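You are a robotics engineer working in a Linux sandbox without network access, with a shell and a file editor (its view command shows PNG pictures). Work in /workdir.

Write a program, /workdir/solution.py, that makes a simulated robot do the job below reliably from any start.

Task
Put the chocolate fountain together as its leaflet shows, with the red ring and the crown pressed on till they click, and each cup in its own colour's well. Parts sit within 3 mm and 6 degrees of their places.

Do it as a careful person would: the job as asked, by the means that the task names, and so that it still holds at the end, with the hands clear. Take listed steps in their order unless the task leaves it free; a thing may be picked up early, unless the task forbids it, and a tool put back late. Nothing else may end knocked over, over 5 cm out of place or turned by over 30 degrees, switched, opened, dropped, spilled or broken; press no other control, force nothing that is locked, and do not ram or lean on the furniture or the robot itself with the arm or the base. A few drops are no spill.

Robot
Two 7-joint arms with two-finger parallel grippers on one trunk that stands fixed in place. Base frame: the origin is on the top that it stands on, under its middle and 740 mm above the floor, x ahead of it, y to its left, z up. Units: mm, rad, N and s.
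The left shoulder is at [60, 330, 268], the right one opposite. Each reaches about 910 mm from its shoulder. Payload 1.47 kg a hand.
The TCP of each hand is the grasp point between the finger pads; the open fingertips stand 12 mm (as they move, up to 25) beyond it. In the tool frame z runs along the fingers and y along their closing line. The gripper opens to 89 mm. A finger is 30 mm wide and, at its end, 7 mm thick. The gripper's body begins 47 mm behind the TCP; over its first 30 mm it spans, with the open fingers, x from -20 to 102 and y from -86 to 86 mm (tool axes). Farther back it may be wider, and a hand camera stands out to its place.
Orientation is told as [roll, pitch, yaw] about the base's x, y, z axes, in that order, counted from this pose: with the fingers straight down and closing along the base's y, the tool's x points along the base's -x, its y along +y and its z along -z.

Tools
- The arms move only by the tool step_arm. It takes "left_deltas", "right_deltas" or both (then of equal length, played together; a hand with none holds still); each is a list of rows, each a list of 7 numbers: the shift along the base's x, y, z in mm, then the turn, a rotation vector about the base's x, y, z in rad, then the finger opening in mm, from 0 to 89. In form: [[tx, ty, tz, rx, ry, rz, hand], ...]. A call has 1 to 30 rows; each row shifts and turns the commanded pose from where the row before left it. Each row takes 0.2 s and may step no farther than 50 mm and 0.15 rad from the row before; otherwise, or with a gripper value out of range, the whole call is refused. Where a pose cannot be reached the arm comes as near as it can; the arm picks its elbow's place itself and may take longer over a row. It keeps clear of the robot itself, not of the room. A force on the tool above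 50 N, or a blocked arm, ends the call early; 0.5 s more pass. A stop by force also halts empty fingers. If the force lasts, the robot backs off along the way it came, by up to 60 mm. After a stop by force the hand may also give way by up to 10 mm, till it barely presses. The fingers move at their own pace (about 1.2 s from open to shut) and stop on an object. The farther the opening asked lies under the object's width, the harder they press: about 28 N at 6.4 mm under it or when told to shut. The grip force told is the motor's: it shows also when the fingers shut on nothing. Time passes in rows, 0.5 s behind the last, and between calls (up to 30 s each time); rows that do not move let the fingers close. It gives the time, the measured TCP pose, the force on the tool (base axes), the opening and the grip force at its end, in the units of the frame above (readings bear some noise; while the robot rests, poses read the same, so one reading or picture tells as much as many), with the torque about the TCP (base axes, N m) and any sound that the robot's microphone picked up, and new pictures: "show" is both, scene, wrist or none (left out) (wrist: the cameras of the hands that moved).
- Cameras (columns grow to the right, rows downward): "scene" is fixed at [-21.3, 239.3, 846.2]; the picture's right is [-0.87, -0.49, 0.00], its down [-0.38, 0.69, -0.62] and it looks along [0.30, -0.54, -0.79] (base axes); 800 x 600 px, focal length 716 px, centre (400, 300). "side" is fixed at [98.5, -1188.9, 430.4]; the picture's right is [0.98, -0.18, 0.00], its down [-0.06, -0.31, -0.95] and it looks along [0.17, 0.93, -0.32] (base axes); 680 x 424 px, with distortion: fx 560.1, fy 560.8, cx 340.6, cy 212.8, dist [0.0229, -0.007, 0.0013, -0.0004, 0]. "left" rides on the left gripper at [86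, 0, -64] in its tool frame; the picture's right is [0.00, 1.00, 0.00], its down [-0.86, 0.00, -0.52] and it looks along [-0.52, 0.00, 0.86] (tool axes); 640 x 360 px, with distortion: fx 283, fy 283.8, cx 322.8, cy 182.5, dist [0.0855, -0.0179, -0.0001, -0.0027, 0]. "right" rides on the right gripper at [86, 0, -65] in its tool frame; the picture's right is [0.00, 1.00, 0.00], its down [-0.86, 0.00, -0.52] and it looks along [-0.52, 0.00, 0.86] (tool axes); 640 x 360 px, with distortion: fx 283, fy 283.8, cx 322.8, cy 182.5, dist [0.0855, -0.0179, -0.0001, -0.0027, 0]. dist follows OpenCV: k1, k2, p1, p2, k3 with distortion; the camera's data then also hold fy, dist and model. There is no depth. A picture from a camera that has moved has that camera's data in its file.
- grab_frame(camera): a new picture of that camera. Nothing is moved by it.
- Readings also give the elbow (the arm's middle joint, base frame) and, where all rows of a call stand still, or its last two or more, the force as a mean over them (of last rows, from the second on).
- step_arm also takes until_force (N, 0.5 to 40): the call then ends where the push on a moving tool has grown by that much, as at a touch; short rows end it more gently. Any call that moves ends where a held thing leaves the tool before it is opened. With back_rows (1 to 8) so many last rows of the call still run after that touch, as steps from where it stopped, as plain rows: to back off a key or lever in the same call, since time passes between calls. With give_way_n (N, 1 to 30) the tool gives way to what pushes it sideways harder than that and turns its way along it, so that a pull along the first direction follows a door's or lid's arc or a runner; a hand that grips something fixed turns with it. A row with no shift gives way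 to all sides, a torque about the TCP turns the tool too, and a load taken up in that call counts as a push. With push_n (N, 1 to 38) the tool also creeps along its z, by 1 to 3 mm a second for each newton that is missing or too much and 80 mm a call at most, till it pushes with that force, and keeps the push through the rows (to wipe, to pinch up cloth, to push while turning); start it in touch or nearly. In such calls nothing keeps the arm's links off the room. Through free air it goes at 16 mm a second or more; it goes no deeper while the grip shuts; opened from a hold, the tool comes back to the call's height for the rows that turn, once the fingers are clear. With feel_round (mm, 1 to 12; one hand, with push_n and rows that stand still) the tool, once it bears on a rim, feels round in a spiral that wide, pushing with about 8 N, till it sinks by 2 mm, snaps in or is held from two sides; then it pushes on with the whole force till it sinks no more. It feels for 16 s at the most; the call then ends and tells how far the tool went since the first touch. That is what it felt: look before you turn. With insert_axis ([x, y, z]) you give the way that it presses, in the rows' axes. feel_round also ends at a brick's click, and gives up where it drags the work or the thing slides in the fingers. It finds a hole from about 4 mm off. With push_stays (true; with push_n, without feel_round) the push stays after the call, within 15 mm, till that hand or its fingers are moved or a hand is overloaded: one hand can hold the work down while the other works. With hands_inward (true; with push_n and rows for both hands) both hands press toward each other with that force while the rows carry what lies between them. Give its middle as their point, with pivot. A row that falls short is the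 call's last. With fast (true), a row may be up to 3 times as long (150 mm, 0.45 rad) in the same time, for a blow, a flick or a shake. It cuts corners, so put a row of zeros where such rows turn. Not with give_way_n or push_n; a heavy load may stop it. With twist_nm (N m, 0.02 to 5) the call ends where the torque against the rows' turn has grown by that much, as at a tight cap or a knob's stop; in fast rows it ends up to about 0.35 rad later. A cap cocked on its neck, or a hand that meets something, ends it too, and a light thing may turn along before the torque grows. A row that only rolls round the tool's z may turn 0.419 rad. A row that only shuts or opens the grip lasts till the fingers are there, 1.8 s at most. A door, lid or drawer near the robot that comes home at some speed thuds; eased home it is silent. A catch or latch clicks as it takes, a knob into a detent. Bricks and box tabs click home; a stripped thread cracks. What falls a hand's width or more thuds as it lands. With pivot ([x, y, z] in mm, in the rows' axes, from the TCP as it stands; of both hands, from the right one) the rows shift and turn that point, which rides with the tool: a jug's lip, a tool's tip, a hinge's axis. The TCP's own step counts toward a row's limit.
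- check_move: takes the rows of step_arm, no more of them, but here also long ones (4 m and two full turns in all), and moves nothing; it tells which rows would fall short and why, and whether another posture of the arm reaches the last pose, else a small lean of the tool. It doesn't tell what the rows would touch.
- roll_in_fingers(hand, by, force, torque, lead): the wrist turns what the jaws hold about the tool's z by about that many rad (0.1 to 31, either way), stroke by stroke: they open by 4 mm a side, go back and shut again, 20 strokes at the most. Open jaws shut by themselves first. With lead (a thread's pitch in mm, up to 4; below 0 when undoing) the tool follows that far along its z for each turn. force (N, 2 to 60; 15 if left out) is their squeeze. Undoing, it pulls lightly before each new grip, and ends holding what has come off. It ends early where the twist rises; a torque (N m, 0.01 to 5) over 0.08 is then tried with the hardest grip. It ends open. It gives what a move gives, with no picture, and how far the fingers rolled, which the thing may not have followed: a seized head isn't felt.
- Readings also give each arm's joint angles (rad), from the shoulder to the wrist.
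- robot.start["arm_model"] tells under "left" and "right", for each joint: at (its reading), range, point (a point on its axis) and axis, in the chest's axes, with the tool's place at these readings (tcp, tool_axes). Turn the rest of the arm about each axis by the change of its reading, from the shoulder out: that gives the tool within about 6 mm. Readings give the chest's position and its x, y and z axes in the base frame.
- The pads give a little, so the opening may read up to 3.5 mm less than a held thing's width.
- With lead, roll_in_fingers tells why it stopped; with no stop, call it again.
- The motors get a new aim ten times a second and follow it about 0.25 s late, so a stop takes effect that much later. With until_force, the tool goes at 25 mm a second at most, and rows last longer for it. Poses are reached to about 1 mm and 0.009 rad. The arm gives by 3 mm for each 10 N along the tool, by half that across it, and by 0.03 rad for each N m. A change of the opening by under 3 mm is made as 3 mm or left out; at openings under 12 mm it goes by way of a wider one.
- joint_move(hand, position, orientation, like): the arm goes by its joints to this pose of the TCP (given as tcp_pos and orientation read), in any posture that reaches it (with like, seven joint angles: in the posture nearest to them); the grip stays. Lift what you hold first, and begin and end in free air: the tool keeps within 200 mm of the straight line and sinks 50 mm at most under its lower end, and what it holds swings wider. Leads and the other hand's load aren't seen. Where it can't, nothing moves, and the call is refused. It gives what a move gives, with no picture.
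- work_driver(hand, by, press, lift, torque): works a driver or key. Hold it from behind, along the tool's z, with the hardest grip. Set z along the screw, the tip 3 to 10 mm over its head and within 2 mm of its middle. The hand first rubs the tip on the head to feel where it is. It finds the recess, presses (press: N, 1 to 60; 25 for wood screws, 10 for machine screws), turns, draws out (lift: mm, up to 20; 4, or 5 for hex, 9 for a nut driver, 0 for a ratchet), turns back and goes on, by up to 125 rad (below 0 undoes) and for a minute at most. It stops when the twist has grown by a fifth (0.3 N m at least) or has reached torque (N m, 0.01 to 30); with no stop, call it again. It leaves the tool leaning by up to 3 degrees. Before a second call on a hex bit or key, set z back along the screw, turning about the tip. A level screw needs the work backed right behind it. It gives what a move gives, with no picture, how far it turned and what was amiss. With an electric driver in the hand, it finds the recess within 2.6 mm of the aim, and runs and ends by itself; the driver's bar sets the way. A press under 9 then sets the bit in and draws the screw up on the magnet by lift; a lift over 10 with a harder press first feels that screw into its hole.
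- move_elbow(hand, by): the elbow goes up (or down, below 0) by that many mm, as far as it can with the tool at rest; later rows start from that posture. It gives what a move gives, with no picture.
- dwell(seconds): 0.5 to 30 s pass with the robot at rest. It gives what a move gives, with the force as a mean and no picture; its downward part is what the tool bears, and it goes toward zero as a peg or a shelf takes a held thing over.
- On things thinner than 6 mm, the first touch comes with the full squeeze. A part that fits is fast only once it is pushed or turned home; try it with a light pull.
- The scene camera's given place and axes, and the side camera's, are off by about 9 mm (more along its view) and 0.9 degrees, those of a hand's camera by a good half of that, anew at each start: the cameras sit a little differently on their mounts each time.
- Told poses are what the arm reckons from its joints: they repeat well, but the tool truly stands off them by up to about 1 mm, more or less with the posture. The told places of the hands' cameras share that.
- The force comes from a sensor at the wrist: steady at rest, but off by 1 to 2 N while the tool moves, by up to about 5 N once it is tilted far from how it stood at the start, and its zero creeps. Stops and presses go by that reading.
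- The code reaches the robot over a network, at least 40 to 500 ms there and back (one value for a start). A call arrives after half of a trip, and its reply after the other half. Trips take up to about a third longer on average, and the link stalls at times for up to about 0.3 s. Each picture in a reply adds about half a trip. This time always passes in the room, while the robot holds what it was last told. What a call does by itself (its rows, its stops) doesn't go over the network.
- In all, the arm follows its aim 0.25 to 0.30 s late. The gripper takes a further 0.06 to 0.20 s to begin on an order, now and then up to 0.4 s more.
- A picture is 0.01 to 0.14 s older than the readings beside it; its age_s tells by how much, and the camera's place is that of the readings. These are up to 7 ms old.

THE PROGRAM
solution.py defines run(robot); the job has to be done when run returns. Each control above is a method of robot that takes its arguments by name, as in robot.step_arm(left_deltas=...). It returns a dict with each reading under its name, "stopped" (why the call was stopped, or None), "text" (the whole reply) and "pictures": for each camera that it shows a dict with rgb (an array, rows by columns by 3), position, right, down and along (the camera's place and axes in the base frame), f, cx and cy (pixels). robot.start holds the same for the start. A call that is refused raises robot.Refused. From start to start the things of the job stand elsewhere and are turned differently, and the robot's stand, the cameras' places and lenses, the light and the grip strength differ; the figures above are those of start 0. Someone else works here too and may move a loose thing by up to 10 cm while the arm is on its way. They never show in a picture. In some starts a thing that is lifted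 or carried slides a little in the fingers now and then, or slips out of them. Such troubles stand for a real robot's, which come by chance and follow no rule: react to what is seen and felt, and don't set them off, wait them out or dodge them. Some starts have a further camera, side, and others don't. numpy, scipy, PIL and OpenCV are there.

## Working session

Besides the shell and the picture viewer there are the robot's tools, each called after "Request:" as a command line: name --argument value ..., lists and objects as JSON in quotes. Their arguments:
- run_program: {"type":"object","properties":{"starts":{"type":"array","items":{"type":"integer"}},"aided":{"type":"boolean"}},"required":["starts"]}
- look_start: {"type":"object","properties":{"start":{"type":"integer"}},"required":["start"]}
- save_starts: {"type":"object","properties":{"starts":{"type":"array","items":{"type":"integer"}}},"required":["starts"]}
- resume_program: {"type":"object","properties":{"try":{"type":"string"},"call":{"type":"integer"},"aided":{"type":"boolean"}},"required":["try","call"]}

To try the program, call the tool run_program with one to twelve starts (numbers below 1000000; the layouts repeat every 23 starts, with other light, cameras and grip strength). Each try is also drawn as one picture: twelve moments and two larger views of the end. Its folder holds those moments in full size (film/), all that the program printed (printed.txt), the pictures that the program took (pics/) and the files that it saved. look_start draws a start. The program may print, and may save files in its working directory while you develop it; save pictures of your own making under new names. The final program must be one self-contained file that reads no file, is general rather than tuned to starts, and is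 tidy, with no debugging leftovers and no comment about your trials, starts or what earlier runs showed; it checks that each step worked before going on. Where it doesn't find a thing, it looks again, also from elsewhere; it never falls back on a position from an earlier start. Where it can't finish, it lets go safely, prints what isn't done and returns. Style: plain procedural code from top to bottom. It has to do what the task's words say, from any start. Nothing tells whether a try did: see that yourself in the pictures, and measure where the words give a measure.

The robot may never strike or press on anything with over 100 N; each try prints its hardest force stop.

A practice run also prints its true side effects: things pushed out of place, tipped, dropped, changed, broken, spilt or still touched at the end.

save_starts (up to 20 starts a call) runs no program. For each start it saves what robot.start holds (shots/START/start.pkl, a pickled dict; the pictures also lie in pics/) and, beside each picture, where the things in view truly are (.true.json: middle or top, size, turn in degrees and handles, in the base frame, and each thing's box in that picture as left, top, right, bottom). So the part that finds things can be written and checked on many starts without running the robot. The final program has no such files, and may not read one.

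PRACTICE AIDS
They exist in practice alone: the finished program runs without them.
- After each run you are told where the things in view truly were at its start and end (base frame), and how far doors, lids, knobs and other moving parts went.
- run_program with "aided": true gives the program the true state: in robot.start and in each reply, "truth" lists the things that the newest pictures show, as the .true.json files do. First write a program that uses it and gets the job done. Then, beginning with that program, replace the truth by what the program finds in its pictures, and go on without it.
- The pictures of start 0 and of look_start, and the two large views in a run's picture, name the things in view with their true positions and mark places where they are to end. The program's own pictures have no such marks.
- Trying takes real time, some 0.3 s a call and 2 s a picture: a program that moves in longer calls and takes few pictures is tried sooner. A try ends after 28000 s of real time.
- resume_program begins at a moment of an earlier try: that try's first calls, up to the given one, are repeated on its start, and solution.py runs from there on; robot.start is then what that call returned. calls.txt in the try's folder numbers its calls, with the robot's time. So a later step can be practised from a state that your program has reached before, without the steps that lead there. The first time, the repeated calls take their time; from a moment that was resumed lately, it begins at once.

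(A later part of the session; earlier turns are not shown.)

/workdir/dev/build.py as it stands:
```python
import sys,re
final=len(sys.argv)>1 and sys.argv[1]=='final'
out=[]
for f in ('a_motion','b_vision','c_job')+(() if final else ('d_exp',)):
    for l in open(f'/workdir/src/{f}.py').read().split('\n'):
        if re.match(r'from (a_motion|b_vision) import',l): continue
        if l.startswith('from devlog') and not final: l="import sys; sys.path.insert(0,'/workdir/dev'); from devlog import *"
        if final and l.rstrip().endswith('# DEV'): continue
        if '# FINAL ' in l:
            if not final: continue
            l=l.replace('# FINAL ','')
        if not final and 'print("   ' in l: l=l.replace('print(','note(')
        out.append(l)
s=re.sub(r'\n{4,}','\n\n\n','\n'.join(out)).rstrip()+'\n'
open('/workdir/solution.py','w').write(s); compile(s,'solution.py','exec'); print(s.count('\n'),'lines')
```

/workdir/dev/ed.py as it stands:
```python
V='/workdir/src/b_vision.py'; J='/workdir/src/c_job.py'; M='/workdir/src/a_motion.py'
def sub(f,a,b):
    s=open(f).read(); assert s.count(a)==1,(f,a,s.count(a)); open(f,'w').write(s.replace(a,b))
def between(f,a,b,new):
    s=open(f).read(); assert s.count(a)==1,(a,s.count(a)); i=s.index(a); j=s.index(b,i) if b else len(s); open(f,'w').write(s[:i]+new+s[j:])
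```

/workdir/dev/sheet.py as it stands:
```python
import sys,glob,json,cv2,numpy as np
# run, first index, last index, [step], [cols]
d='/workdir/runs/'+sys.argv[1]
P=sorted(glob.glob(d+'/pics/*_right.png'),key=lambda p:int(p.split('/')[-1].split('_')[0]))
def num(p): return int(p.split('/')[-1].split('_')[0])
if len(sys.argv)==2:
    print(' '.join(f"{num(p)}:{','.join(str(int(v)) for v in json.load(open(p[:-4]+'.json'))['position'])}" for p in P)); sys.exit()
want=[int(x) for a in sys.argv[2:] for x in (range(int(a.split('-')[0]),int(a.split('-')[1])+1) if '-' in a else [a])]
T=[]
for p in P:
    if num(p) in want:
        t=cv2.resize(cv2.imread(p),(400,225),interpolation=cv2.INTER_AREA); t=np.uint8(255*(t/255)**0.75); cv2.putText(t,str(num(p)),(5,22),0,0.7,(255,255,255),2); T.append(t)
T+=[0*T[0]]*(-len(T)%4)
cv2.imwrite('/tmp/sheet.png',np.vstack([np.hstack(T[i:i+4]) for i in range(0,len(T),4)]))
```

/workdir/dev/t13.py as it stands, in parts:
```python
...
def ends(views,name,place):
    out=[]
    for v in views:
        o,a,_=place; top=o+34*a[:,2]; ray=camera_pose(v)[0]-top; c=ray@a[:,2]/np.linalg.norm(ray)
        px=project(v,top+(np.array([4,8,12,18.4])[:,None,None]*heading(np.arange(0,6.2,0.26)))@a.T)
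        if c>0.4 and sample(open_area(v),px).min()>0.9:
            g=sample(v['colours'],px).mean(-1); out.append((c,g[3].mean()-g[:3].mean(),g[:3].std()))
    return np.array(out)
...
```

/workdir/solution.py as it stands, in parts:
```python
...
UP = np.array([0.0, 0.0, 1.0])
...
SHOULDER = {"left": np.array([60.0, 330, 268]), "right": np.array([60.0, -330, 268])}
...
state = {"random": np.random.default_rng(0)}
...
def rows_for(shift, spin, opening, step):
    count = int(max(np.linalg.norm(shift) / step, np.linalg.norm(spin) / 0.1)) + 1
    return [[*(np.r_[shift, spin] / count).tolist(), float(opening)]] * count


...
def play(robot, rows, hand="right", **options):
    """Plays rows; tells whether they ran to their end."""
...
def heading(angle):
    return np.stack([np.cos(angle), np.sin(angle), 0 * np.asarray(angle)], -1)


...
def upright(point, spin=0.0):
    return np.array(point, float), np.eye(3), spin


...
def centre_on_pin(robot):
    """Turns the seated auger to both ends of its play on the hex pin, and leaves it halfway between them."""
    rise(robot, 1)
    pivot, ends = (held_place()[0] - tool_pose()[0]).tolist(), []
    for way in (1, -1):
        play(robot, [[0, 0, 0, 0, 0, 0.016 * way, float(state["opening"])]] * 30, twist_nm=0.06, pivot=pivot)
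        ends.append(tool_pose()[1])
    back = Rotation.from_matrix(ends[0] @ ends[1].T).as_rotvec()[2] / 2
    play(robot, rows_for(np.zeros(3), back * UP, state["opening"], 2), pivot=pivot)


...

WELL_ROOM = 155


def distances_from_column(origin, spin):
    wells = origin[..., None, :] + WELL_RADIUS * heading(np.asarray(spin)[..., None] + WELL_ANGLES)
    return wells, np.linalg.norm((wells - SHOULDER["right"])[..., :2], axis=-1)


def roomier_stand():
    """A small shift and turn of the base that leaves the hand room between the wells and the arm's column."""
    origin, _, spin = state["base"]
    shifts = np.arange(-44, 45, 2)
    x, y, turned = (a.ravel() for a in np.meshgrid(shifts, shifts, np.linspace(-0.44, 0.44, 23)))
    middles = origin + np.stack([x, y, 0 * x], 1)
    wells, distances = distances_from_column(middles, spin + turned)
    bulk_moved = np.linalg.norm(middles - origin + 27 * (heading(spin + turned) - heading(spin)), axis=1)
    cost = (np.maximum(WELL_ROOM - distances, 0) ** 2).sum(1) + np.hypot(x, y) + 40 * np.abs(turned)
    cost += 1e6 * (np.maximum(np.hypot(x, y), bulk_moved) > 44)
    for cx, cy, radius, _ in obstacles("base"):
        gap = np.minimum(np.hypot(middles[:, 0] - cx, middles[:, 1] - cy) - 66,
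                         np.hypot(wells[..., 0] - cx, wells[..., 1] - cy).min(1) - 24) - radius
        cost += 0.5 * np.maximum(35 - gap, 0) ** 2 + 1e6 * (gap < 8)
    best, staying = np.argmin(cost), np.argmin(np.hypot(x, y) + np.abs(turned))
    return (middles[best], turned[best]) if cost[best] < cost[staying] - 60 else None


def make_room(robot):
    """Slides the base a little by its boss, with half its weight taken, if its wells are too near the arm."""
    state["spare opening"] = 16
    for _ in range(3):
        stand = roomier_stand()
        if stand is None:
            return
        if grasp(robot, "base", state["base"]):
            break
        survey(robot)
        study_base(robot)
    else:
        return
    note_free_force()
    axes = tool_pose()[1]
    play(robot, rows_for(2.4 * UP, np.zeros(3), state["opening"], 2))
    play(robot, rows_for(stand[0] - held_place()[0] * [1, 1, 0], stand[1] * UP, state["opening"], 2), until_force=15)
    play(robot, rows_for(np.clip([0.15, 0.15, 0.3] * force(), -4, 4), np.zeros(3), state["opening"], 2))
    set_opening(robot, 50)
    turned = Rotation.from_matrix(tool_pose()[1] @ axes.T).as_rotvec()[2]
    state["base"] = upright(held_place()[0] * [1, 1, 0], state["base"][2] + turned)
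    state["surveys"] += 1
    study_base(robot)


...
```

```bash
cd /workdir && cat > dev/t_stand.py <<'E'
import sys,json,glob,numpy as np,importlib.util
def load(p):
    s=importlib.util.spec_from_file_location('m',p); m=importlib.util.module_from_spec(s); s.loader.exec_module(m); return m
N={'fountain bowl':'bowl','fountain auger':'auger','fountain tower':'tower','large fountain tier':'large tier','medium fountain tier':'medium tier','small fountain tier':'small tier','sealing ring':'ring','fountain crown':'crown'}
ms=[load(p) for p in sys.argv[1:]]
for L in range(23):
    T={}
    for f in glob.glob(f'/workdir/shots/{L}/pics/*.true.json'):
        for t in json.load(open(f))['things']: T[(t['name'],tuple(t['centre']))]=t
    out=[]
    for m in ms:
        m.state.update(loose={},fitted=[],wells={},leaflets=[]); cups=list(m.CUPS)
        for t in T.values():
            p=np.array([*t['centre'][:2],0.])
            if t['name']=='fountain base':
                spin=np.radians(t['yaw']-90); m.state['base']=m.upright(p-27*m.heading(spin),spin)
            elif t['name'] in N: m.state['loose'][N[t['name']]]=m.upright(p)
            elif t['name']=='topping cup': m.state['loose'][cups.pop()]=m.upright(p)
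        o,_,spin=m.state['base']; s=m.roomier_stand(); d=lambda o:int(np.hypot(o[0]-60,o[1]+330))
        out.append('stays' if s is None else f"{(s[0]-o)[:2].astype(int)} {s[1]:.2f} axis {d(s[0])} wells {m.distances_from_column(s[0],spin+s[1])[1].astype(int)}")
    if len(set(out))>1 or d(o)<200: print(L,'axis',d(o),'wells',m.distances_from_column(o,spin)[1].astype(int),'|',' | '.join(out))
E
cd dev && python3 - <<'E'
from ed import *
sub(J,'''WELL_ROOM = 155
''','''# How far from the middle of the arm's column the wells and the fountain's axis should be.
WELL_ROOM, BOWL_ROOM = 155, 156
''')
sub(J,'''    """A small shift and turn of the base that leaves the hand room between the wells and the arm's column."""''',
'''    """A small shift and turn of the base that leaves room by the arm's column for the bowl and for the hand."""''')
sub(J,'''    cost += 1e6 * (np.maximum(np.hypot(x, y), bulk_moved) > 44)
''','''    cost += 10 * np.maximum(BOWL_ROOM - np.linalg.norm((middles - SHOULDER["right"])[:, :2], axis=1), 0) ** 2
    cost += 1e6 * (np.maximum(np.hypot(x, y), bulk_moved) > 44)
''')
sub(J,'''if its wells are too near the arm."""''','''if it is too near the arm's column."""''')
sub(J,'''    play(robot, rows_for(np.zeros(3), back * UP, state["opening"], 2), pivot=pivot)
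''','''    play(robot, [[0, 0, 0, 0, 0, float(back / 15), float(state["opening"])]] * 15, pivot=pivot)
''')
E
cd .. && python3 dev/build.py final && python3 dev/lint.py && cp solution.py /tmp/v12.py && python3 dev/t_stand.py dev/final_v11.py /tmp/v12.py
```

```text
1647 lines
unused top ['run']
3 axis 198 wells [160 108 122] | [ 38 -22] -0.24 axis 235 wells [206 151 150] | [ 38 -22] -0.24 axis 235 wells [206 151 150]
7 axis 152 wells [219 170 106] | [-22  38] -0.40 axis 132 wells [224 199 152] | [ 0 42] -0.16 axis 155 wells [240 205 149]
10 axis 195 wells [152 103 122] | [ 41 -10] -0.24 axis 234 wells [203 148 150] | [ 41 -10] -0.24 axis 234 wells [203 148 150]
13 axis 193 wells [138  99 131] | [38 22] 0.44 axis 232 wells [149 145 198] | [38 22] 0.44 axis 232 wells [149 145 198]
```

```bash
cd /workdir && cp solution.py dev/final_v12.py && rm -rf dev/src_v12 && cp -r src dev/src_v12 && diff dev/final_v11.py solution.py
```

```text
1411c1411
<     play(robot, rows_for(np.zeros(3), back * UP, state["opening"], 2), pivot=pivot)
---
>     play(robot, [[0, 0, 0, 0, 0, float(back / 15), float(state["opening"])]] * 15, pivot=pivot)
1536c1536,1537
< WELL_ROOM = 155
---
> # How far from the middle of the arm's column the wells and the fountain's axis should be.
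> WELL_ROOM, BOWL_ROOM = 155, 156
1545c1546
<     """A small shift and turn of the base that leaves the hand room between the wells and the arm's column."""
---
>     """A small shift and turn of the base that leaves room by the arm's column for the bowl and for the hand."""
1552a1554
>     cost += 10 * np.maximum(BOWL_ROOM - np.linalg.norm((middles - SHOULDER["right"])[:, :2], axis=1), 0) ** 2
1563c1565
<     """Slides the base a little by its boss, with half its weight taken, if its wells are too near the arm."""
---
>     """Slides the base a little by its boss, with half its weight taken, if it is too near the arm's column."""
```

Request:
run_program --starts '[214,237,260,200,201,202,203,204,205,206,207,208]'

```text
start 214: the program ran to its end; ended at 1105 s after 616 calls; force stops 0; side effects: none; picture: runs/048_start214/film.png
truly, at the start (base frame, mm): fountain base middle [211.0, -314.0, 44.0], turned -178.0 degrees; fountain bowl middle [195.0, -26.0, 14.0], turned 52.0 degrees; fountain auger middle [386.0, -522.0, 61.0], turned -76.0 degrees; fountain tower middle [372.0, -445.0, 68.0], turned 35.0 degrees; large fountain tier middle [260.0, -488.0, 14.0], turned -88.0 degrees; medium fountain tier middle [362.0, -103.0, 14.0], turned -88.0 degrees; small fountain tier middle [356.0, -266.0, 14.0], turned 12.0 degrees; topping cup middle [464.0, -396.0, 17.0], turned 83.0 degrees; topping cup middle [488.0, -578.0, 17.0], turned -25.0 degrees; topping cup middle [449.0, -498.0, 17.0], turned 168.0 degrees; sealing ring middle [566.0, -101.0, 5.0], turned -151.0 degrees; fountain crown middle [471.0, -314.0, 12.0], turned -89.0 degrees; fountain leaflet middle [634.0, -380.0, 133.0], turned -90.0 degrees; spinner crank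 middle [764.0, -150.0, 288.0], turned to 0.0 degrees (shut 0.0, open 360.0); salad oil bottle middle [770.0, 30.0, 259.0], turned 170.0 degrees; bee guard middle [462.0, 120.0, 7.0], turned -90.0 degrees
truly, at the end (base frame, mm): fountain base middle [214.0, -272.0, 44.0], turned 172.0 degrees; fountain bowl middle [211.0, -298.0, 64.0], turned -8.0 degrees; fountain auger middle [211.0, -299.0, 137.0], turned -8.0 degrees; fountain tower middle [210.0, -299.0, 122.0], turned 55.0 degrees; large fountain tier middle [210.0, -299.0, 108.0], turned -40.0 degrees; medium fountain tier middle [210.0, -299.0, 138.0], turned -149.0 degrees; small fountain tier middle [210.0, -299.0, 166.0], turned 32.0 degrees; topping cup middle [281.0, -236.0, 27.0], turned 144.0 degrees; topping cup middle [224.0, -205.0, 27.0], turned 125.0 degrees; topping cup middle [161.0, -218.0, 27.0], turned -52.0 degrees; sealing ring middle [211.0, -299.0, 71.0], turned 141.0 degrees; fountain crown middle [210.0, -299.0, 194.0], turned -59.0 degrees; feeder basin middle [295.0, 350.0, 12.0], turned -90.0 degrees; feeder flower middle [405.0, 294.0, 5.0], turned -90.0 degrees; bee guard middle [462.0, 285.0, 7.0], turned -90.0 degrees; feeder flower middle [405.0, 233.0, 5.0], turned -73.0 degrees
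truly, parts that move: spinner crank turns from 0 (shut) to 360 (open) degrees: 0 at the start, 0 to 0 on the way, 0 at the end
All parts are seen in their places

start 237: the program ran to its end; ended at 1091 s after 700 calls; force stops 0; side effects: none; picture: runs/048_start237/film.png
truly, at the start (base frame, mm): fountain base middle [211.0, -314.0, 44.0], turned -178.0 degrees; fountain bowl middle [195.0, -26.0, 14.0], turned 52.0 degrees; fountain auger middle [386.0, -522.0, 61.0], turned -76.0 degrees; fountain tower middle [372.0, -445.0, 68.0], turned 35.0 degrees; large fountain tier middle [260.0, -488.0, 14.0], turned -88.0 degrees; medium fountain tier middle [362.0, -103.0, 14.0], turned -88.0 degrees; small fountain tier middle [356.0, -266.0, 14.0], turned 12.0 degrees; topping cup middle [464.0, -396.0, 17.0], turned 83.0 degrees; topping cup middle [488.0, -578.0, 17.0], turned -25.0 degrees; topping cup middle [449.0, -498.0, 17.0], turned 168.0 degrees; sealing ring middle [566.0, -101.0, 5.0], turned -151.0 degrees; fountain crown middle [471.0, -314.0, 12.0], turned -89.0 degrees; bee guard middle [462.0, 120.0, 7.0], turned -90.0 degrees; feeder flower middle [406.0, 112.0, 5.0], turned -39.0 degrees; salad oil bottle middle [770.0, 30.0, 259.0], turned 170.0 degrees; bee guard middle [462.0, 175.0, 7.0], turned -90.0 degrees
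truly, at the end (base frame, mm): fountain base middle [218.0, -272.0, 44.0], turned 174.0 degrees; fountain bowl middle [214.0, -299.0, 64.0], turned 1.0 degrees; fountain auger middle [215.0, -299.0, 137.0], turned -7.0 degrees; fountain tower middle [214.0, -299.0, 122.0], turned 105.0 degrees; large fountain tier middle [214.0, -299.0, 108.0], turned -58.0 degrees; medium fountain tier middle [214.0, -300.0, 138.0], turned -34.0 degrees; small fountain tier middle [214.0, -299.0, 166.0], turned 23.0 degrees; topping cup middle [282.0, -234.0, 27.0], turned 154.0 degrees; topping cup middle [224.0, -206.0, 27.0], turned 124.0 degrees; topping cup middle [162.0, -221.0, 27.0], turned -62.0 degrees; sealing ring middle [215.0, -299.0, 71.0], turned -157.0 degrees; fountain crown middle [214.0, -299.0, 194.0], turned -90.0 degrees; feeder flower middle [405.0, 294.0, 5.0], turned -90.0 degrees; bee guard middle [462.0, 285.0, 7.0], turned -90.0 degrees; feeder flower middle [405.0, 233.0, 5.0], turned -73.0 degrees; feeder leaflet middle [634.0, 460.0, 133.0], turned -90.0 degrees
truly, parts that move: spinner crank turns from 0 (shut) to 360 (open) degrees: 0 at the start, 0 to 0 on the way, 0 at the end
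The medium tier left the fingers
All parts are seen in their places

start 260: the program ran to its end; ended at 1175 s after 657 calls; force stops 0; side effects: none; picture: runs/048_start260/film.png
truly, at the start (base frame, mm): fountain base middle [211.0, -314.0, 44.0], turned -178.0 degrees; fountain bowl middle [195.0, -26.0, 14.0], turned 52.0 degrees; fountain auger middle [386.0, -522.0, 61.0], turned -76.0 degrees; fountain tower middle [372.0, -445.0, 68.0], turned 35.0 degrees; large fountain tier middle [260.0, -488.0, 14.0], turned -88.0 degrees; medium fountain tier middle [362.0, -103.0, 14.0], turned -88.0 degrees; small fountain tier middle [356.0, -266.0, 14.0], turned 12.0 degrees; topping cup middle [464.0, -396.0, 17.0], turned 83.0 degrees; topping cup middle [488.0, -578.0, 17.0], turned -25.0 degrees; topping cup middle [449.0, -498.0, 17.0], turned 168.0 degrees; sealing ring middle [566.0, -101.0, 5.0], turned -151.0 degrees; fountain crown middle [471.0, -314.0, 12.0], turned -89.0 degrees; bee guard middle [462.0, 120.0, 7.0], turned -90.0 degrees; feeder flower middle [406.0, 112.0, 5.0], turned -39.0 degrees; spinner crank middle [764.0, -150.0, 288.0], turned to 0.0 degrees (shut 0.0, open 360.0); salad oil bottle middle [770.0, 30.0, 259.0], turned 170.0 degrees
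truly, at the end (base frame, mm): fountain base middle [216.0, -272.0, 44.0], turned 173.0 degrees; fountain bowl middle [213.0, -299.0, 64.0], turned -19.0 degrees; fountain auger middle [213.0, -299.0, 137.0], turned -8.0 degrees; fountain tower middle [213.0, -299.0, 122.0], turned 25.0 degrees; large fountain tier middle [213.0, -299.0, 108.0], turned -48.0 degrees; medium fountain tier middle [213.0, -299.0, 138.0], turned -128.0 degrees; small fountain tier middle [213.0, -299.0, 166.0], turned 31.0 degrees; topping cup middle [282.0, -236.0, 27.0], turned 145.0 degrees; topping cup middle [225.0, -206.0, 27.0], turned 146.0 degrees; topping cup middle [162.0, -220.0, 27.0], turned 50.0 degrees; sealing ring middle [213.0, -299.0, 71.0], turned -156.0 degrees; fountain crown middle [213.0, -299.0, 194.0], turned -89.0 degrees; feeder basin middle [295.0, 350.0, 12.0], turned -90.0 degrees; ant moat middle [400.0, 455.0, 11.0], turned -90.0 degrees; feeder flower middle [405.0, 294.0, 5.0], turned -90.0 degrees; bee guard middle [462.0, 285.0, 7.0], turned -90.0 degrees
truly, parts that move: spinner crank turns from 0 (shut) to 360 (open) degrees: 0 at the start, 0 to 0 on the way, 0 at the end; spinner basket turns from 0 (shut) to 360 (open) degrees: 0 at the start, 0 to 0 on the way, 0 at the end
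The teal cup was not taken; trying again
All parts are seen in their places

start 200: the program ran to its end; ended at 1086 s after 590 calls; force stops 0; side effects: none; picture: runs/048_start200/film.png
truly, at the start (base frame, mm): fountain base middle [274.0, -262.0, 44.0], turned -93.0 degrees; fountain bowl middle [139.0, -71.0, 14.0], turned -14.0 degrees; fountain auger middle [498.0, -468.0, 61.0], turned -122.0 degrees; fountain tower middle [436.0, -539.0, 68.0], turned -110.0 degrees; large fountain tier middle [185.0, -441.0, 14.0], turned -13.0 degrees; medium fountain tier middle [456.0, -212.0, 14.0], turned -175.0 degrees; small fountain tier middle [550.0, -99.0, 14.0], turned -178.0 degrees; topping cup middle [342.0, -467.0, 17.0], turned 179.0 degrees; topping cup middle [451.0, -385.0, 17.0], turned 113.0 degrees; topping cup middle [308.0, -551.0, 17.0], turned 27.0 degrees; sealing ring middle [324.0, -8.0, 5.0], turned -28.0 degrees; fountain crown middle [443.0, -310.0, 12.0], turned -159.0 degrees; lid middle [770.0, 30.0, 354.0], turned 170.0 degrees; salad oil bottle middle [770.0, 30.0, 259.0], turned 170.0 degrees; spinner crank middle [764.0, -150.0, 288.0], turned to 0.0 degrees (shut 0.0, open 360.0); bee guard middle [462.0, 120.0, 7.0], turned -90.0 degrees
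truly, at the end (base frame, mm): fountain base middle [274.0, -262.0, 44.0], turned -93.0 degrees; fountain bowl middle [301.0, -263.0, 64.0], turned -94.0 degrees; fountain auger middle [301.0, -263.0, 137.0], turned -93.0 degrees; fountain tower middle [302.0, -263.0, 122.0], turned -51.0 degrees; large fountain tier middle [301.0, -263.0, 108.0], turned 17.0 degrees; medium fountain tier middle [302.0, -264.0, 138.0], turned -165.0 degrees; small fountain tier middle [302.0, -263.0, 166.0], turned 142.0 degrees; topping cup middle [232.0, -199.0, 27.0], turned -129.0 degrees; topping cup middle [208.0, -259.0, 27.0], turned 123.0 degrees; topping cup middle [227.0, -320.0, 27.0], turned 66.0 degrees; sealing ring middle [301.0, -263.0, 71.0], turned -50.0 degrees; fountain crown middle [302.0, -263.0, 194.0], turned -134.0 degrees; feeder basin middle [295.0, 350.0, 12.0], turned -90.0 degrees; ant moat middle [400.0, 455.0, 11.0], turned -90.0 degrees; feeder flower middle [405.0, 294.0, 5.0], turned -90.0 degrees; fountain leaflet middle [634.0, -380.0, 133.0], turned -90.0 degrees
truly, parts that move: spinner crank turns from 0 (shut) to 360 (open) degrees: 0 at the start, 0 to 0 on the way, 0 at the end
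The medium tier was not taken; trying again
All parts are seen in their places

start 201: the program ran to its end; ended at 1133 s after 699 calls; force stops 1, the hardest at 50 N; side effects: none; picture: runs/048_start201/film.png
truly, at the start (base frame, mm): fountain base middle [260.0, -292.0, 44.0], turned -79.0 degrees; fountain bowl middle [133.0, -83.0, 14.0], turned -95.0 degrees; fountain auger middle [371.0, -564.0, 61.0], turned -107.0 degrees; fountain tower middle [441.0, -454.0, 68.0], turned 162.0 degrees; large fountain tier middle [267.0, -514.0, 14.0], turned 173.0 degrees; medium fountain tier middle [460.0, -51.0, 14.0], turned 18.0 degrees; small fountain tier middle [446.0, -176.0, 14.0], turned -152.0 degrees; topping cup middle [363.0, -471.0, 17.0], turned -90.0 degrees; topping cup middle [479.0, -525.0, 17.0], turned 177.0 degrees; topping cup middle [418.0, -325.0, 17.0], turned -33.0 degrees; sealing ring middle [271.0, -35.0, 5.0], turned -32.0 degrees; fountain crown middle [135.0, -472.0, 12.0], turned 102.0 degrees; feeder flower middle [406.0, 112.0, 5.0], turned -39.0 degrees; bee guard middle [462.0, 120.0, 7.0], turned -90.0 degrees; feeder flower middle [405.0, 172.0, 5.0], turned -56.0 degrees; bee guard middle [462.0, 175.0, 7.0], turned -90.0 degrees
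truly, at the end (base frame, mm): fountain base middle [243.0, -223.0, 44.0], turned -51.0 degrees; fountain bowl middle [264.0, -205.0, 64.0], turned -145.0 degrees; fountain auger middle [264.0, -206.0, 137.0], turned -51.0 degrees; fountain tower middle [264.0, -205.0, 122.0], turned -156.0 degrees; large fountain tier middle [264.0, -205.0, 108.0], turned -128.0 degrees; medium fountain tier middle [264.0, -206.0, 138.0], turned 18.0 degrees; small fountain tier middle [265.0, -204.0, 166.0], turned 177.0 degrees; topping cup middle [170.0, -206.0, 27.0], turned 31.0 degrees; topping cup middle [191.0, -266.0, 27.0], turned -114.0 degrees; topping cup middle [247.0, -298.0, 27.0], turned 16.0 degrees; sealing ring middle [264.0, -206.0, 71.0], turned -32.0 degrees; fountain crown middle [264.0, -205.0, 194.0], turned 154.0 degrees; feeder basin middle [295.0, 350.0, 12.0], turned -90.0 degrees; ant moat middle [400.0, 455.0, 11.0], turned -90.0 degrees; feeder flower middle [405.0, 294.0, 5.0], turned -90.0 degrees; bee guard middle [462.0, 285.0, 7.0], turned -90.0 degrees
truly, parts that move: spinner crank turns from 0 (shut) to 360 (open) degrees: 0 at the start, 0 to 0 on the way, 0 at the end
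A move ended early at [ 266. -207.  101.]: stopped in row 1 (right hand): the force on the tool passed its limit at 50 N (the readings are from after the stop)
All parts are seen in their places

start 202: the program ran to its end; ended at 880 s after 597 calls; force stops 0; side effects: none; picture: runs/048_start202/film.png
truly, at the start (base frame, mm): fountain base middle [240.0, -135.0, 44.0], turned 0.0 degrees; fountain bowl middle [178.0, 103.0, 14.0], turned -82.0 degrees; fountain auger middle [365.0, -418.0, 61.0], turned -101.0 degrees; fountain tower middle [428.0, -458.0, 68.0], turned -73.0 degrees; large fountain tier middle [195.0, -334.0, 14.0], turned -105.0 degrees; medium fountain tier middle [447.0, -23.0, 14.0], turned -83.0 degrees; small fountain tier middle [396.0, -125.0, 14.0], turned -86.0 degrees; topping cup middle [388.0, -322.0, 17.0], turned -50.0 degrees; topping cup middle [463.0, -310.0, 17.0], turned 23.0 degrees; topping cup middle [257.0, -460.0, 17.0], turned -30.0 degrees; sealing ring middle [296.0, 163.0, 5.0], turned -107.0 degrees; fountain crown middle [432.0, -213.0, 12.0], turned -114.0 degrees; fountain leaflet middle [634.0, -280.0, 133.0], turned -90.0 degrees; bee guard middle [462.0, 220.0, 7.0], turned -90.0 degrees; feeder flower middle [406.0, 212.0, 5.0], turned -39.0 degrees; salad oil bottle middle [770.0, 130.0, 259.0], turned 170.0 degrees
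truly, at the end (base frame, mm): fountain base middle [240.0, -135.0, 44.0], turned 0.0 degrees; fountain bowl middle [240.0, -108.0, 64.0], turned -63.0 degrees; fountain auger middle [240.0, -107.0, 137.0], turned -58.0 degrees; fountain tower middle [240.0, -107.0, 122.0], turned -24.0 degrees; large fountain tier middle [241.0, -107.0, 108.0], turned -74.0 degrees; medium fountain tier middle [241.0, -108.0, 138.0], turned -64.0 degrees; small fountain tier middle [241.0, -108.0, 166.0], turned -56.0 degrees; topping cup middle [180.0, -179.0, 27.0], turned 10.0 degrees; topping cup middle [241.0, -202.0, 27.0], turned 103.0 degrees; topping cup middle [301.0, -179.0, 27.0], turned 40.0 degrees; sealing ring middle [240.0, -108.0, 71.0], turned -95.0 degrees; fountain crown middle [240.0, -107.0, 194.0], turned -64.0 degrees; feeder basin middle [295.0, 450.0, 12.0], turned -90.0 degrees; feeder flower middle [405.0, 394.0, 5.0], turned -90.0 degrees; perch ring middle [280.0, 280.0, 12.0], turned -90.0 degrees; feeder flower middle [405.0, 333.0, 5.0], turned -73.0 degrees
All parts are seen in their places

start 203: the program ran to its end; ended at 1928 s after 968 calls; force stops 0; side effects: none; picture: runs/048_start203/film.png
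truly, at the start (base frame, mm): fountain base middle [248.0, -320.0, 44.0], turned -90.0 degrees; fountain bowl middle [47.0, -176.0, 14.0], turned 41.0 degrees; fountain auger middle [296.0, -534.0, 61.0], turned -106.0 degrees; fountain tower middle [399.0, -544.0, 68.0], turned 108.0 degrees; large fountain tier middle [142.0, -504.0, 14.0], turned 164.0 degrees; medium fountain tier middle [359.0, -167.0, 14.0], turned -1.0 degrees; small fountain tier middle [471.0, -129.0, 14.0], turned 116.0 degrees; topping cup middle [323.0, -611.0, 17.0], turned -163.0 degrees; topping cup middle [301.0, -466.0, 17.0], turned 141.0 degrees; topping cup middle [234.0, -608.0, 17.0], turned 167.0 degrees; sealing ring middle [249.0, -140.0, 5.0], turned 89.0 degrees; fountain crown middle [419.0, -409.0, 12.0], turned -120.0 degrees; bee guard middle [412.0, 70.0, 7.0], turned -90.0 degrees; feeder flower middle [356.0, 62.0, 5.0], turned -39.0 degrees; bee guard middle [412.0, 125.0, 7.0], turned -90.0 degrees; feeder flower middle [355.0, 122.0, 5.0], turned -56.0 degrees
truly, at the end (base frame, mm): fountain base middle [280.0, -314.0, 44.0], turned -89.0 degrees; fountain bowl middle [307.0, -313.0, 64.0], turned -60.0 degrees; fountain auger middle [307.0, -313.0, 137.0], turned -89.0 degrees; fountain tower middle [308.0, -313.0, 122.0], turned 158.0 degrees; large fountain tier middle [308.0, -313.0, 108.0], turned -135.0 degrees; medium fountain tier middle [308.0, -313.0, 138.0], turned -12.0 degrees; small fountain tier middle [308.0, -313.0, 166.0], turned 106.0 degrees; topping cup middle [235.0, -254.0, 27.0], turned -114.0 degrees; topping cup middle [214.0, -315.0, 27.0], turned -138.0 degrees; topping cup middle [293.0, -474.0, 20.0], turned -20.0 degrees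; fountain crown middle [308.0, -313.0, 194.0], turned -105.0 degrees; ant moat middle [350.0, 405.0, 11.0], turned -90.0 degrees; fountain leaflet middle [584.0, -430.0, 133.0], turned -90.0 degrees; feeder basin middle [245.0, 300.0, 12.0], turned -90.0 degrees; feeder leaflet middle [584.0, 410.0, 133.0], turned -90.0 degrees; feeder flower middle [355.0, 244.0, 5.0], turned -90.0 degrees
truly, parts that move: spinner crank turns from 0 (shut) to 360 (open) degrees: 0 at the start, 0 to 0 on the way, 0 at the end; spinner basket turns from 0 (shut) to 360 (open) degrees: 0 at the start, 0 to 0 on the way, 0 at the end
The teal cup left the fingers
The teal cup is not upright; turning it
The teal cup was not taken; trying again
The teal cup is not upright; turning it
The teal cup was not taken; trying again
The teal cup was not taken; trying again
The teal cup was not taken; trying again
Not done: teal cup

start 204: the program ran to its end; ended at 1004 s after 607 calls; force stops 0; side effects: none; picture: runs/048_start204/film.png
truly, at the start (base frame, mm): fountain base middle [298.0, -270.0, 44.0], turned -90.0 degrees; fountain bowl middle [180.0, -82.0, 14.0], turned 82.0 degrees; fountain auger middle [383.0, -571.0, 61.0], turned -71.0 degrees; fountain tower middle [472.0, -526.0, 68.0], turned 93.0 degrees; large fountain tier middle [211.0, -455.0, 14.0], turned 130.0 degrees; medium fountain tier middle [334.0, -103.0, 14.0], turned -105.0 degrees; small fountain tier middle [469.0, -228.0, 14.0], turned -102.0 degrees; topping cup middle [391.0, -493.0, 17.0], turned 164.0 degrees; topping cup middle [474.0, -402.0, 17.0], turned 86.0 degrees; topping cup middle [120.0, -203.0, 17.0], turned 166.0 degrees; sealing ring middle [370.0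, 24.0, 5.0], turned -85.0 degrees; fountain crown middle [464.0, -331.0, 12.0], turned -103.0 degrees; fountain leaflet middle [634.0, -380.0, 133.0], turned -90.0 degrees; salad oil bottle middle [770.0, 30.0, 259.0], turned 170.0 degrees; spinner crank middle [764.0, -150.0, 288.0], turned to 0.0 degrees (shut 0.0, open 360.0); bee guard middle [462.0, 120.0, 7.0], turned -90.0 degrees
truly, at the end (base frame, mm): fountain base middle [298.0, -270.0, 44.0], turned -90.0 degrees; fountain bowl middle [325.0, -270.0, 64.0], turned 61.0 degrees; fountain auger middle [325.0, -270.0, 137.0], turned -30.0 degrees; fountain tower middle [325.0, -270.0, 122.0], turned 123.0 degrees; large fountain tier middle [325.0, -270.0, 108.0], turned 147.0 degrees; medium fountain tier middle [326.0, -270.0, 138.0], turned -127.0 degrees; small fountain tier middle [326.0, -270.0, 166.0], turned -102.0 degrees; topping cup middle [254.0, -209.0, 27.0], turned -147.0 degrees; topping cup middle [232.0, -270.0, 27.0], turned 135.0 degrees; topping cup middle [254.0, -330.0, 27.0], turned 37.0 degrees; sealing ring middle [325.0, -270.0, 71.0], turned -101.0 degrees; fountain crown middle [325.0, -270.0, 194.0], turned -100.0 degrees; feeder basin middle [295.0, 350.0, 12.0], turned -90.0 degrees; ant moat middle [400.0, 455.0, 11.0], turned -90.0 degrees; fountain leaflet middle [634.0, -380.0, 133.0], turned -90.0 degrees; feeder flower middle [405.0, 294.0, 5.0], turned -90.0 degrees
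truly, parts that move: spinner crank turns from 0 (shut) to 360 (open) degrees: 0 at the start, 0 to 0 on the way, 0 at the end
All parts are seen in their places

start 205: the program ran to its end; ended at 995 s after 612 calls; force stops 0; side effects: none; picture: runs/048_start205/film.png
truly, at the start (base frame, mm): fountain base middle [239.0, -305.0, 44.0], turned -90.0 degrees; fountain bowl middle [228.0, -136.0, 14.0], turned -90.0 degrees; fountain auger middle [289.0, -595.0, 61.0], turned -83.0 degrees; fountain tower middle [202.0, -604.0, 68.0], turned -7.0 degrees; large fountain tier middle [62.0, -474.0, 14.0], turned 93.0 degrees; medium fountain tier middle [397.0, -124.0, 14.0], turned 122.0 degrees; small fountain tier middle [389.0, -251.0, 14.0], turned -73.0 degrees; topping cup middle [417.0, -398.0, 17.0], turned 71.0 degrees; topping cup middle [404.0, -545.0, 17.0], turned -4.0 degrees; topping cup middle [230.0, -459.0, 17.0], turned -38.0 degrees; sealing ring middle [120.0, -27.0, 5.0], turned -19.0 degrees; fountain crown middle [335.0, -531.0, 12.0], turned -94.0 degrees; salad oil bottle middle [720.0, -20.0, 259.0], turned 170.0 degrees; bee guard middle [412.0, 70.0, 7.0], turned -90.0 degrees; feeder flower middle [356.0, 62.0, 5.0], turned -39.0 degrees; lid middle [720.0, -20.0, 354.0], turned 170.0 degrees
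truly, at the end (base frame, mm): fountain base middle [272.0, -329.0, 44.0], turned -109.0 degrees; fountain bowl middle [298.0, -338.0, 64.0], turned -110.0 degrees; fountain auger middle [297.0, -338.0, 137.0], turned 11.0 degrees; fountain tower middle [297.0, -338.0, 122.0], turned 53.0 degrees; large fountain tier middle [298.0, -338.0, 108.0], turned 174.0 degrees; medium fountain tier middle [297.0, -337.0, 138.0], turned 71.0 degrees; small fountain tier middle [297.0, -337.0, 166.0], turned -73.0 degrees; topping cup middle [250.0, -257.0, 27.0], turned 110.0 degrees; topping cup middle [209.0, -306.0, 27.0], turned 15.0 degrees; topping cup middle [210.0, -371.0, 27.0], turned -9.0 degrees; sealing ring middle [297.0, -337.0, 71.0], turned -66.0 degrees; fountain crown middle [297.0, -338.0, 194.0], turned -67.0 degrees; ant moat middle [350.0, 405.0, 11.0], turned -90.0 degrees; fountain leaflet middle [584.0, -430.0, 133.0], turned -90.0 degrees; feeder basin middle [245.0, 300.0, 12.0], turned -90.0 degrees; feeder leaflet middle [584.0, 410.0, 133.0], turned -90.0 degrees
truly, parts that move: spinner crank turns from 0 (shut) to 360 (open) degrees: 0 at the start, 0 to 0 on the way, 0 at the end
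All parts are seen in their places

start 206: the program ran to its end; ended at 858 s after 548 calls; force stops 0; side effects: none; picture: runs/048_start206/film.png
truly, at the start (base frame, mm): fountain base middle [269.0, -374.0, 44.0], turned -91.0 degrees; fountain bowl middle [86.0, -130.0, 14.0], turned -95.0 degrees; fountain auger middle [301.0, -638.0, 61.0], turned -92.0 degrees; fountain tower middle [364.0, -533.0, 68.0], turned -116.0 degrees; large fountain tier middle [166.0, -534.0, 14.0], turned -91.0 degrees; medium fountain tier middle [360.0, -220.0, 14.0], turned -90.0 degrees; small fountain tier middle [521.0, -173.0, 14.0], turned -149.0 degrees; topping cup middle [259.0, -569.0, 17.0], turned -175.0 degrees; topping cup middle [240.0, -650.0, 17.0], turned -13.0 degrees; topping cup middle [270.0, -250.0, 17.0], turned -82.0 degrees; sealing ring middle [215.0, -42.0, 5.0], turned 100.0 degrees; fountain crown middle [410.0, -337.0, 12.0], turned 20.0 degrees; bee guard middle [412.0, 20.0, 7.0], turned -90.0 degrees; feeder flower middle [356.0, 12.0, 5.0], turned -39.0 degrees; bee guard middle [412.0, 75.0, 7.0], turned -90.0 degrees; feeder flower middle [355.0, 72.0, 5.0], turned -56.0 degrees
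truly, at the end (base frame, mm): fountain base middle [269.0, -374.0, 44.0], turned -91.0 degrees; fountain bowl middle [296.0, -374.0, 64.0], turned 165.0 degrees; fountain auger middle [296.0, -374.0, 137.0], turned -29.0 degrees; fountain tower middle [296.0, -374.0, 122.0], turned -106.0 degrees; large fountain tier middle [297.0, -374.0, 108.0], turned -70.0 degrees; medium fountain tier middle [296.0, -374.0, 138.0], turned -122.0 degrees; small fountain tier middle [296.0, -374.0, 166.0], turned -168.0 degrees; topping cup middle [225.0, -313.0, 27.0], turned -115.0 degrees; topping cup middle [203.0, -372.0, 27.0], turned 16.0 degrees; topping cup middle [224.0, -433.0, 27.0], turned 139.0 degrees; sealing ring middle [296.0, -374.0, 71.0], turned 51.0 degrees; fountain crown middle [296.0, -374.0, 194.0], turned 5.0 degrees; ant moat middle [350.0, 355.0, 11.0], turned -90.0 degrees; fountain leaflet middle [584.0, -480.0, 133.0], turned -90.0 degrees; feeder leaflet middle [584.0, 360.0, 133.0], turned -90.0 degrees; feeder basin middle [245.0, 250.0, 12.0], turned -90.0 degrees
truly, parts that move: spinner crank turns from 0 (shut) to 360 (open) degrees: 0 at the start, 0 to 0 on the way, 0 at the end
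All parts are seen in their places

start 207: the program ran to its end; ended at 1115 s after 675 calls; force stops 0; side effects: none; picture: runs/048_start207/film.png
truly, at the start (base frame, mm): fountain base middle [211.0, -206.0, 44.0], turned -90.0 degrees; fountain bowl middle [190.0, -21.0, 14.0], turned 172.0 degrees; fountain auger middle [283.0, -482.0, 61.0], turned -94.0 degrees; fountain tower middle [410.0, -407.0, 68.0], turned -138.0 degrees; large fountain tier middle [181.0, -434.0, 14.0], turned 150.0 degrees; medium fountain tier middle [360.0, -70.0, 14.0], turned -90.0 degrees; small fountain tier middle [354.0, -169.0, 14.0], turned -92.0 degrees; topping cup middle [300.0, -407.0, 17.0], turned -74.0 degrees; topping cup middle [393.0, -521.0, 17.0], turned 121.0 degrees; topping cup middle [311.0, -346.0, 17.0], turned -93.0 degrees; sealing ring middle [410.0, 27.0, 5.0], turned 5.0 degrees; fountain crown middle [364.0, -271.0, 12.0], turned -80.0 degrees; spinner crank middle [714.0, -100.0, 288.0], turned to 0.0 degrees (shut 0.0, open 360.0); salad oil bottle middle [720.0, 80.0, 259.0], turned 170.0 degrees; bee guard middle [412.0, 170.0, 7.0], turned -90.0 degrees; feeder flower middle [356.0, 162.0, 5.0], turned -39.0 degrees
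truly, at the end (base frame, mm): fountain base middle [228.0, -223.0, 44.0], turned -82.0 degrees; fountain bowl middle [256.0, -220.0, 64.0], turned -168.0 degrees; fountain auger middle [255.0, -220.0, 137.0], turned -84.0 degrees; fountain tower middle [255.0, -220.0, 122.0], turned -108.0 degrees; large fountain tier middle [255.0, -219.0, 108.0], turned -161.0 degrees; medium fountain tier middle [255.0, -220.0, 138.0], turned -99.0 degrees; small fountain tier middle [254.0, -220.0, 166.0], turned -103.0 degrees; topping cup middle [176.0, -169.0, 27.0], turned 37.0 degrees; topping cup middle [162.0, -233.0, 27.0], turned -49.0 degrees; topping cup middle [192.0, -289.0, 27.0], turned -52.0 degrees; sealing ring middle [255.0, -220.0, 71.0], turned 20.0 degrees; fountain crown middle [255.0, -220.0, 194.0], turned -76.0 degrees; feeder flower middle [355.0, 344.0, 5.0], turned -90.0 degrees; bee guard middle [412.0, 335.0, 7.0], turned -90.0 degrees; feeder flower middle [355.0, 283.0, 5.0], turned -73.0 degrees; feeder leaflet middle [584.0, 510.0, 133.0], turned -90.0 degrees
truly, parts that move: spinner crank turns from 0 (shut) to 360 (open) degrees: 0 at the start, 0 to 0 on the way, 0 at the end
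All parts are seen in their places

start 208: the program ran to its end; ended at 896 s after 568 calls; force stops 0; side effects: none; picture: runs/048_start208/film.png
truly, at the start (base frame, mm): fountain base middle [258.0, -75.0, 44.0], turned -176.0 degrees; fountain bowl middle [92.0, 149.0, 14.0], turned -100.0 degrees; fountain auger middle [368.0, -330.0, 61.0], turned -73.0 degrees; fountain tower middle [454.0, -269.0, 68.0], turned -15.0 degrees; large fountain tier middle [237.0, -283.0, 14.0], turned 55.0 degrees; medium fountain tier middle [434.0, 120.0, 14.0], turned -38.0 degrees; small fountain tier middle [432.0, -24.0, 14.0], turned -118.0 degrees; topping cup middle [449.0, -345.0, 17.0], turned 127.0 degrees; topping cup middle [493.0, -181.0, 17.0], turned -114.0 degrees; topping cup middle [407.0, -191.0, 17.0], turned -2.0 degrees; sealing ring middle [555.0, 141.0, 5.0], turned 100.0 degrees; fountain crown middle [455.0, -115.0, 12.0], turned -90.0 degrees; spinner crank middle [764.0, 50.0, 288.0], turned to 0.0 degrees (shut 0.0, open 360.0); fountain leaflet middle [637.0, -171.0, 133.0], turned -91.0 degrees; lid middle [770.0, 230.0, 354.0], turned 170.0 degrees; salad oil bottle middle [770.0, 230.0, 259.0], turned 170.0 degrees
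truly, at the end (base frame, mm): fountain base middle [258.0, -75.0, 44.0], turned -176.0 degrees; fountain bowl middle [259.0, -102.0, 64.0], turned 176.0 degrees; fountain auger middle [260.0, -102.0, 137.0], turned 2.0 degrees; fountain tower middle [260.0, -101.0, 122.0], turned 56.0 degrees; large fountain tier middle [259.0, -102.0, 108.0], turned 55.0 degrees; medium fountain tier middle [260.0, -101.0, 138.0], turned -18.0 degrees; small fountain tier middle [260.0, -101.0, 166.0], turned -97.0 degrees; topping cup middle [316.0, -26.0, 27.0], turned -164.0 degrees; topping cup middle [254.0, -7.0, 27.0], turned -94.0 degrees; topping cup middle [195.0, -33.0, 27.0], turned 18.0 degrees; sealing ring middle [260.0, -102.0, 71.0], turned 100.0 degrees; fountain crown middle [260.0, -101.0, 194.0], turned -42.0 degrees; perch ring middle [280.0, 380.0, 12.0], turned -90.0 degrees; feeder flower middle [405.0, 433.0, 5.0], turned -73.0 degrees; feeder flower middle [405.0, 372.0, 5.0], turned -56.0 degrees; feeder flower middle [405.0, 494.0, 5.0], turned -90.0 degrees
truly, parts that move: spinner crank turns from 0 (shut) to 360 (open) degrees: 0 at the start, 0 to 0 on the way, 0 at the end
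All parts are seen in their places
```

```bash
cd /workdir
diff solution.py dev/final_v12.py && echo same; python3 dev/ends.py 048; python3 -c "
import cv2; cv2.imwrite('/tmp/ends.png',cv2.resize(cv2.imread('/tmp/ends.png'),None,fx=0.75,fy=0.75,interpolation=cv2.INTER_AREA))"; python3 dev/sheet.py 048_start203 | tr ' ' '\n' | awk -F'[:,]' '$1>560 && $4<390' | tr '\n' ' '
```

```text
same
577:272,-513,227 583:273,-513,148 590:272,-513,128 597:257,-349,228 601:257,-349,178 616:256,-350,218 622:243,-603,246 626:243,-603,166 635:242,-603,146 679:264,-386,356 681:394,-311,356 683:278,-231,356 692:247,-644,243 696:247,-643,162 702:246,-644,143 710:404,-446,132 714:404,-447,82 760:253,-378,356 762:393,-326,356 764:279,-230,356 768:370,-583,132 773:369,-585,53 814:265,-386,356 816:393,-326,356 818:279,-230,355 825:333,-522,131 830:335,-522,52 834:332,-521,32 842:291,-487,242 845:291,-488,182 888:264,-386,355 890:393,-326,355 892:264,-236,355 929:265,-386,355 931:393,-326,356 933:278,-230,355 969:265,-386,355 971:394,-311,355 973:278,-230,356 982:318,-617,245 987:318,-617,166 993:318,-616,146 1002:237,-259,246 1005:237,-260,196 1022:237,-260,235 1028:264,-386,355 1030:392,-326,356 1032:264,-236,355 
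```

View /tmp/ends.png

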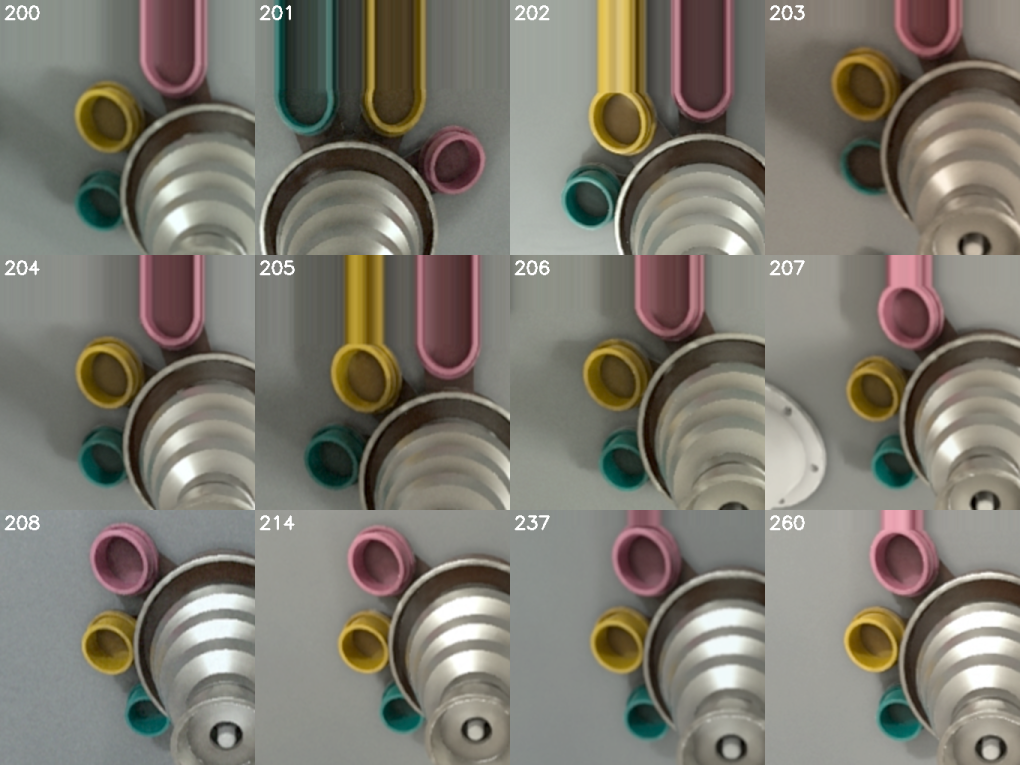

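```bash
cd /workdir && python3 dev/sheet.py 048_start203 635 679 692 702 710 714 760 768 773 814 825 830 834 842 845 888 && ls runs/048_start203/pics | grep -c right.png
```

```text
192
```

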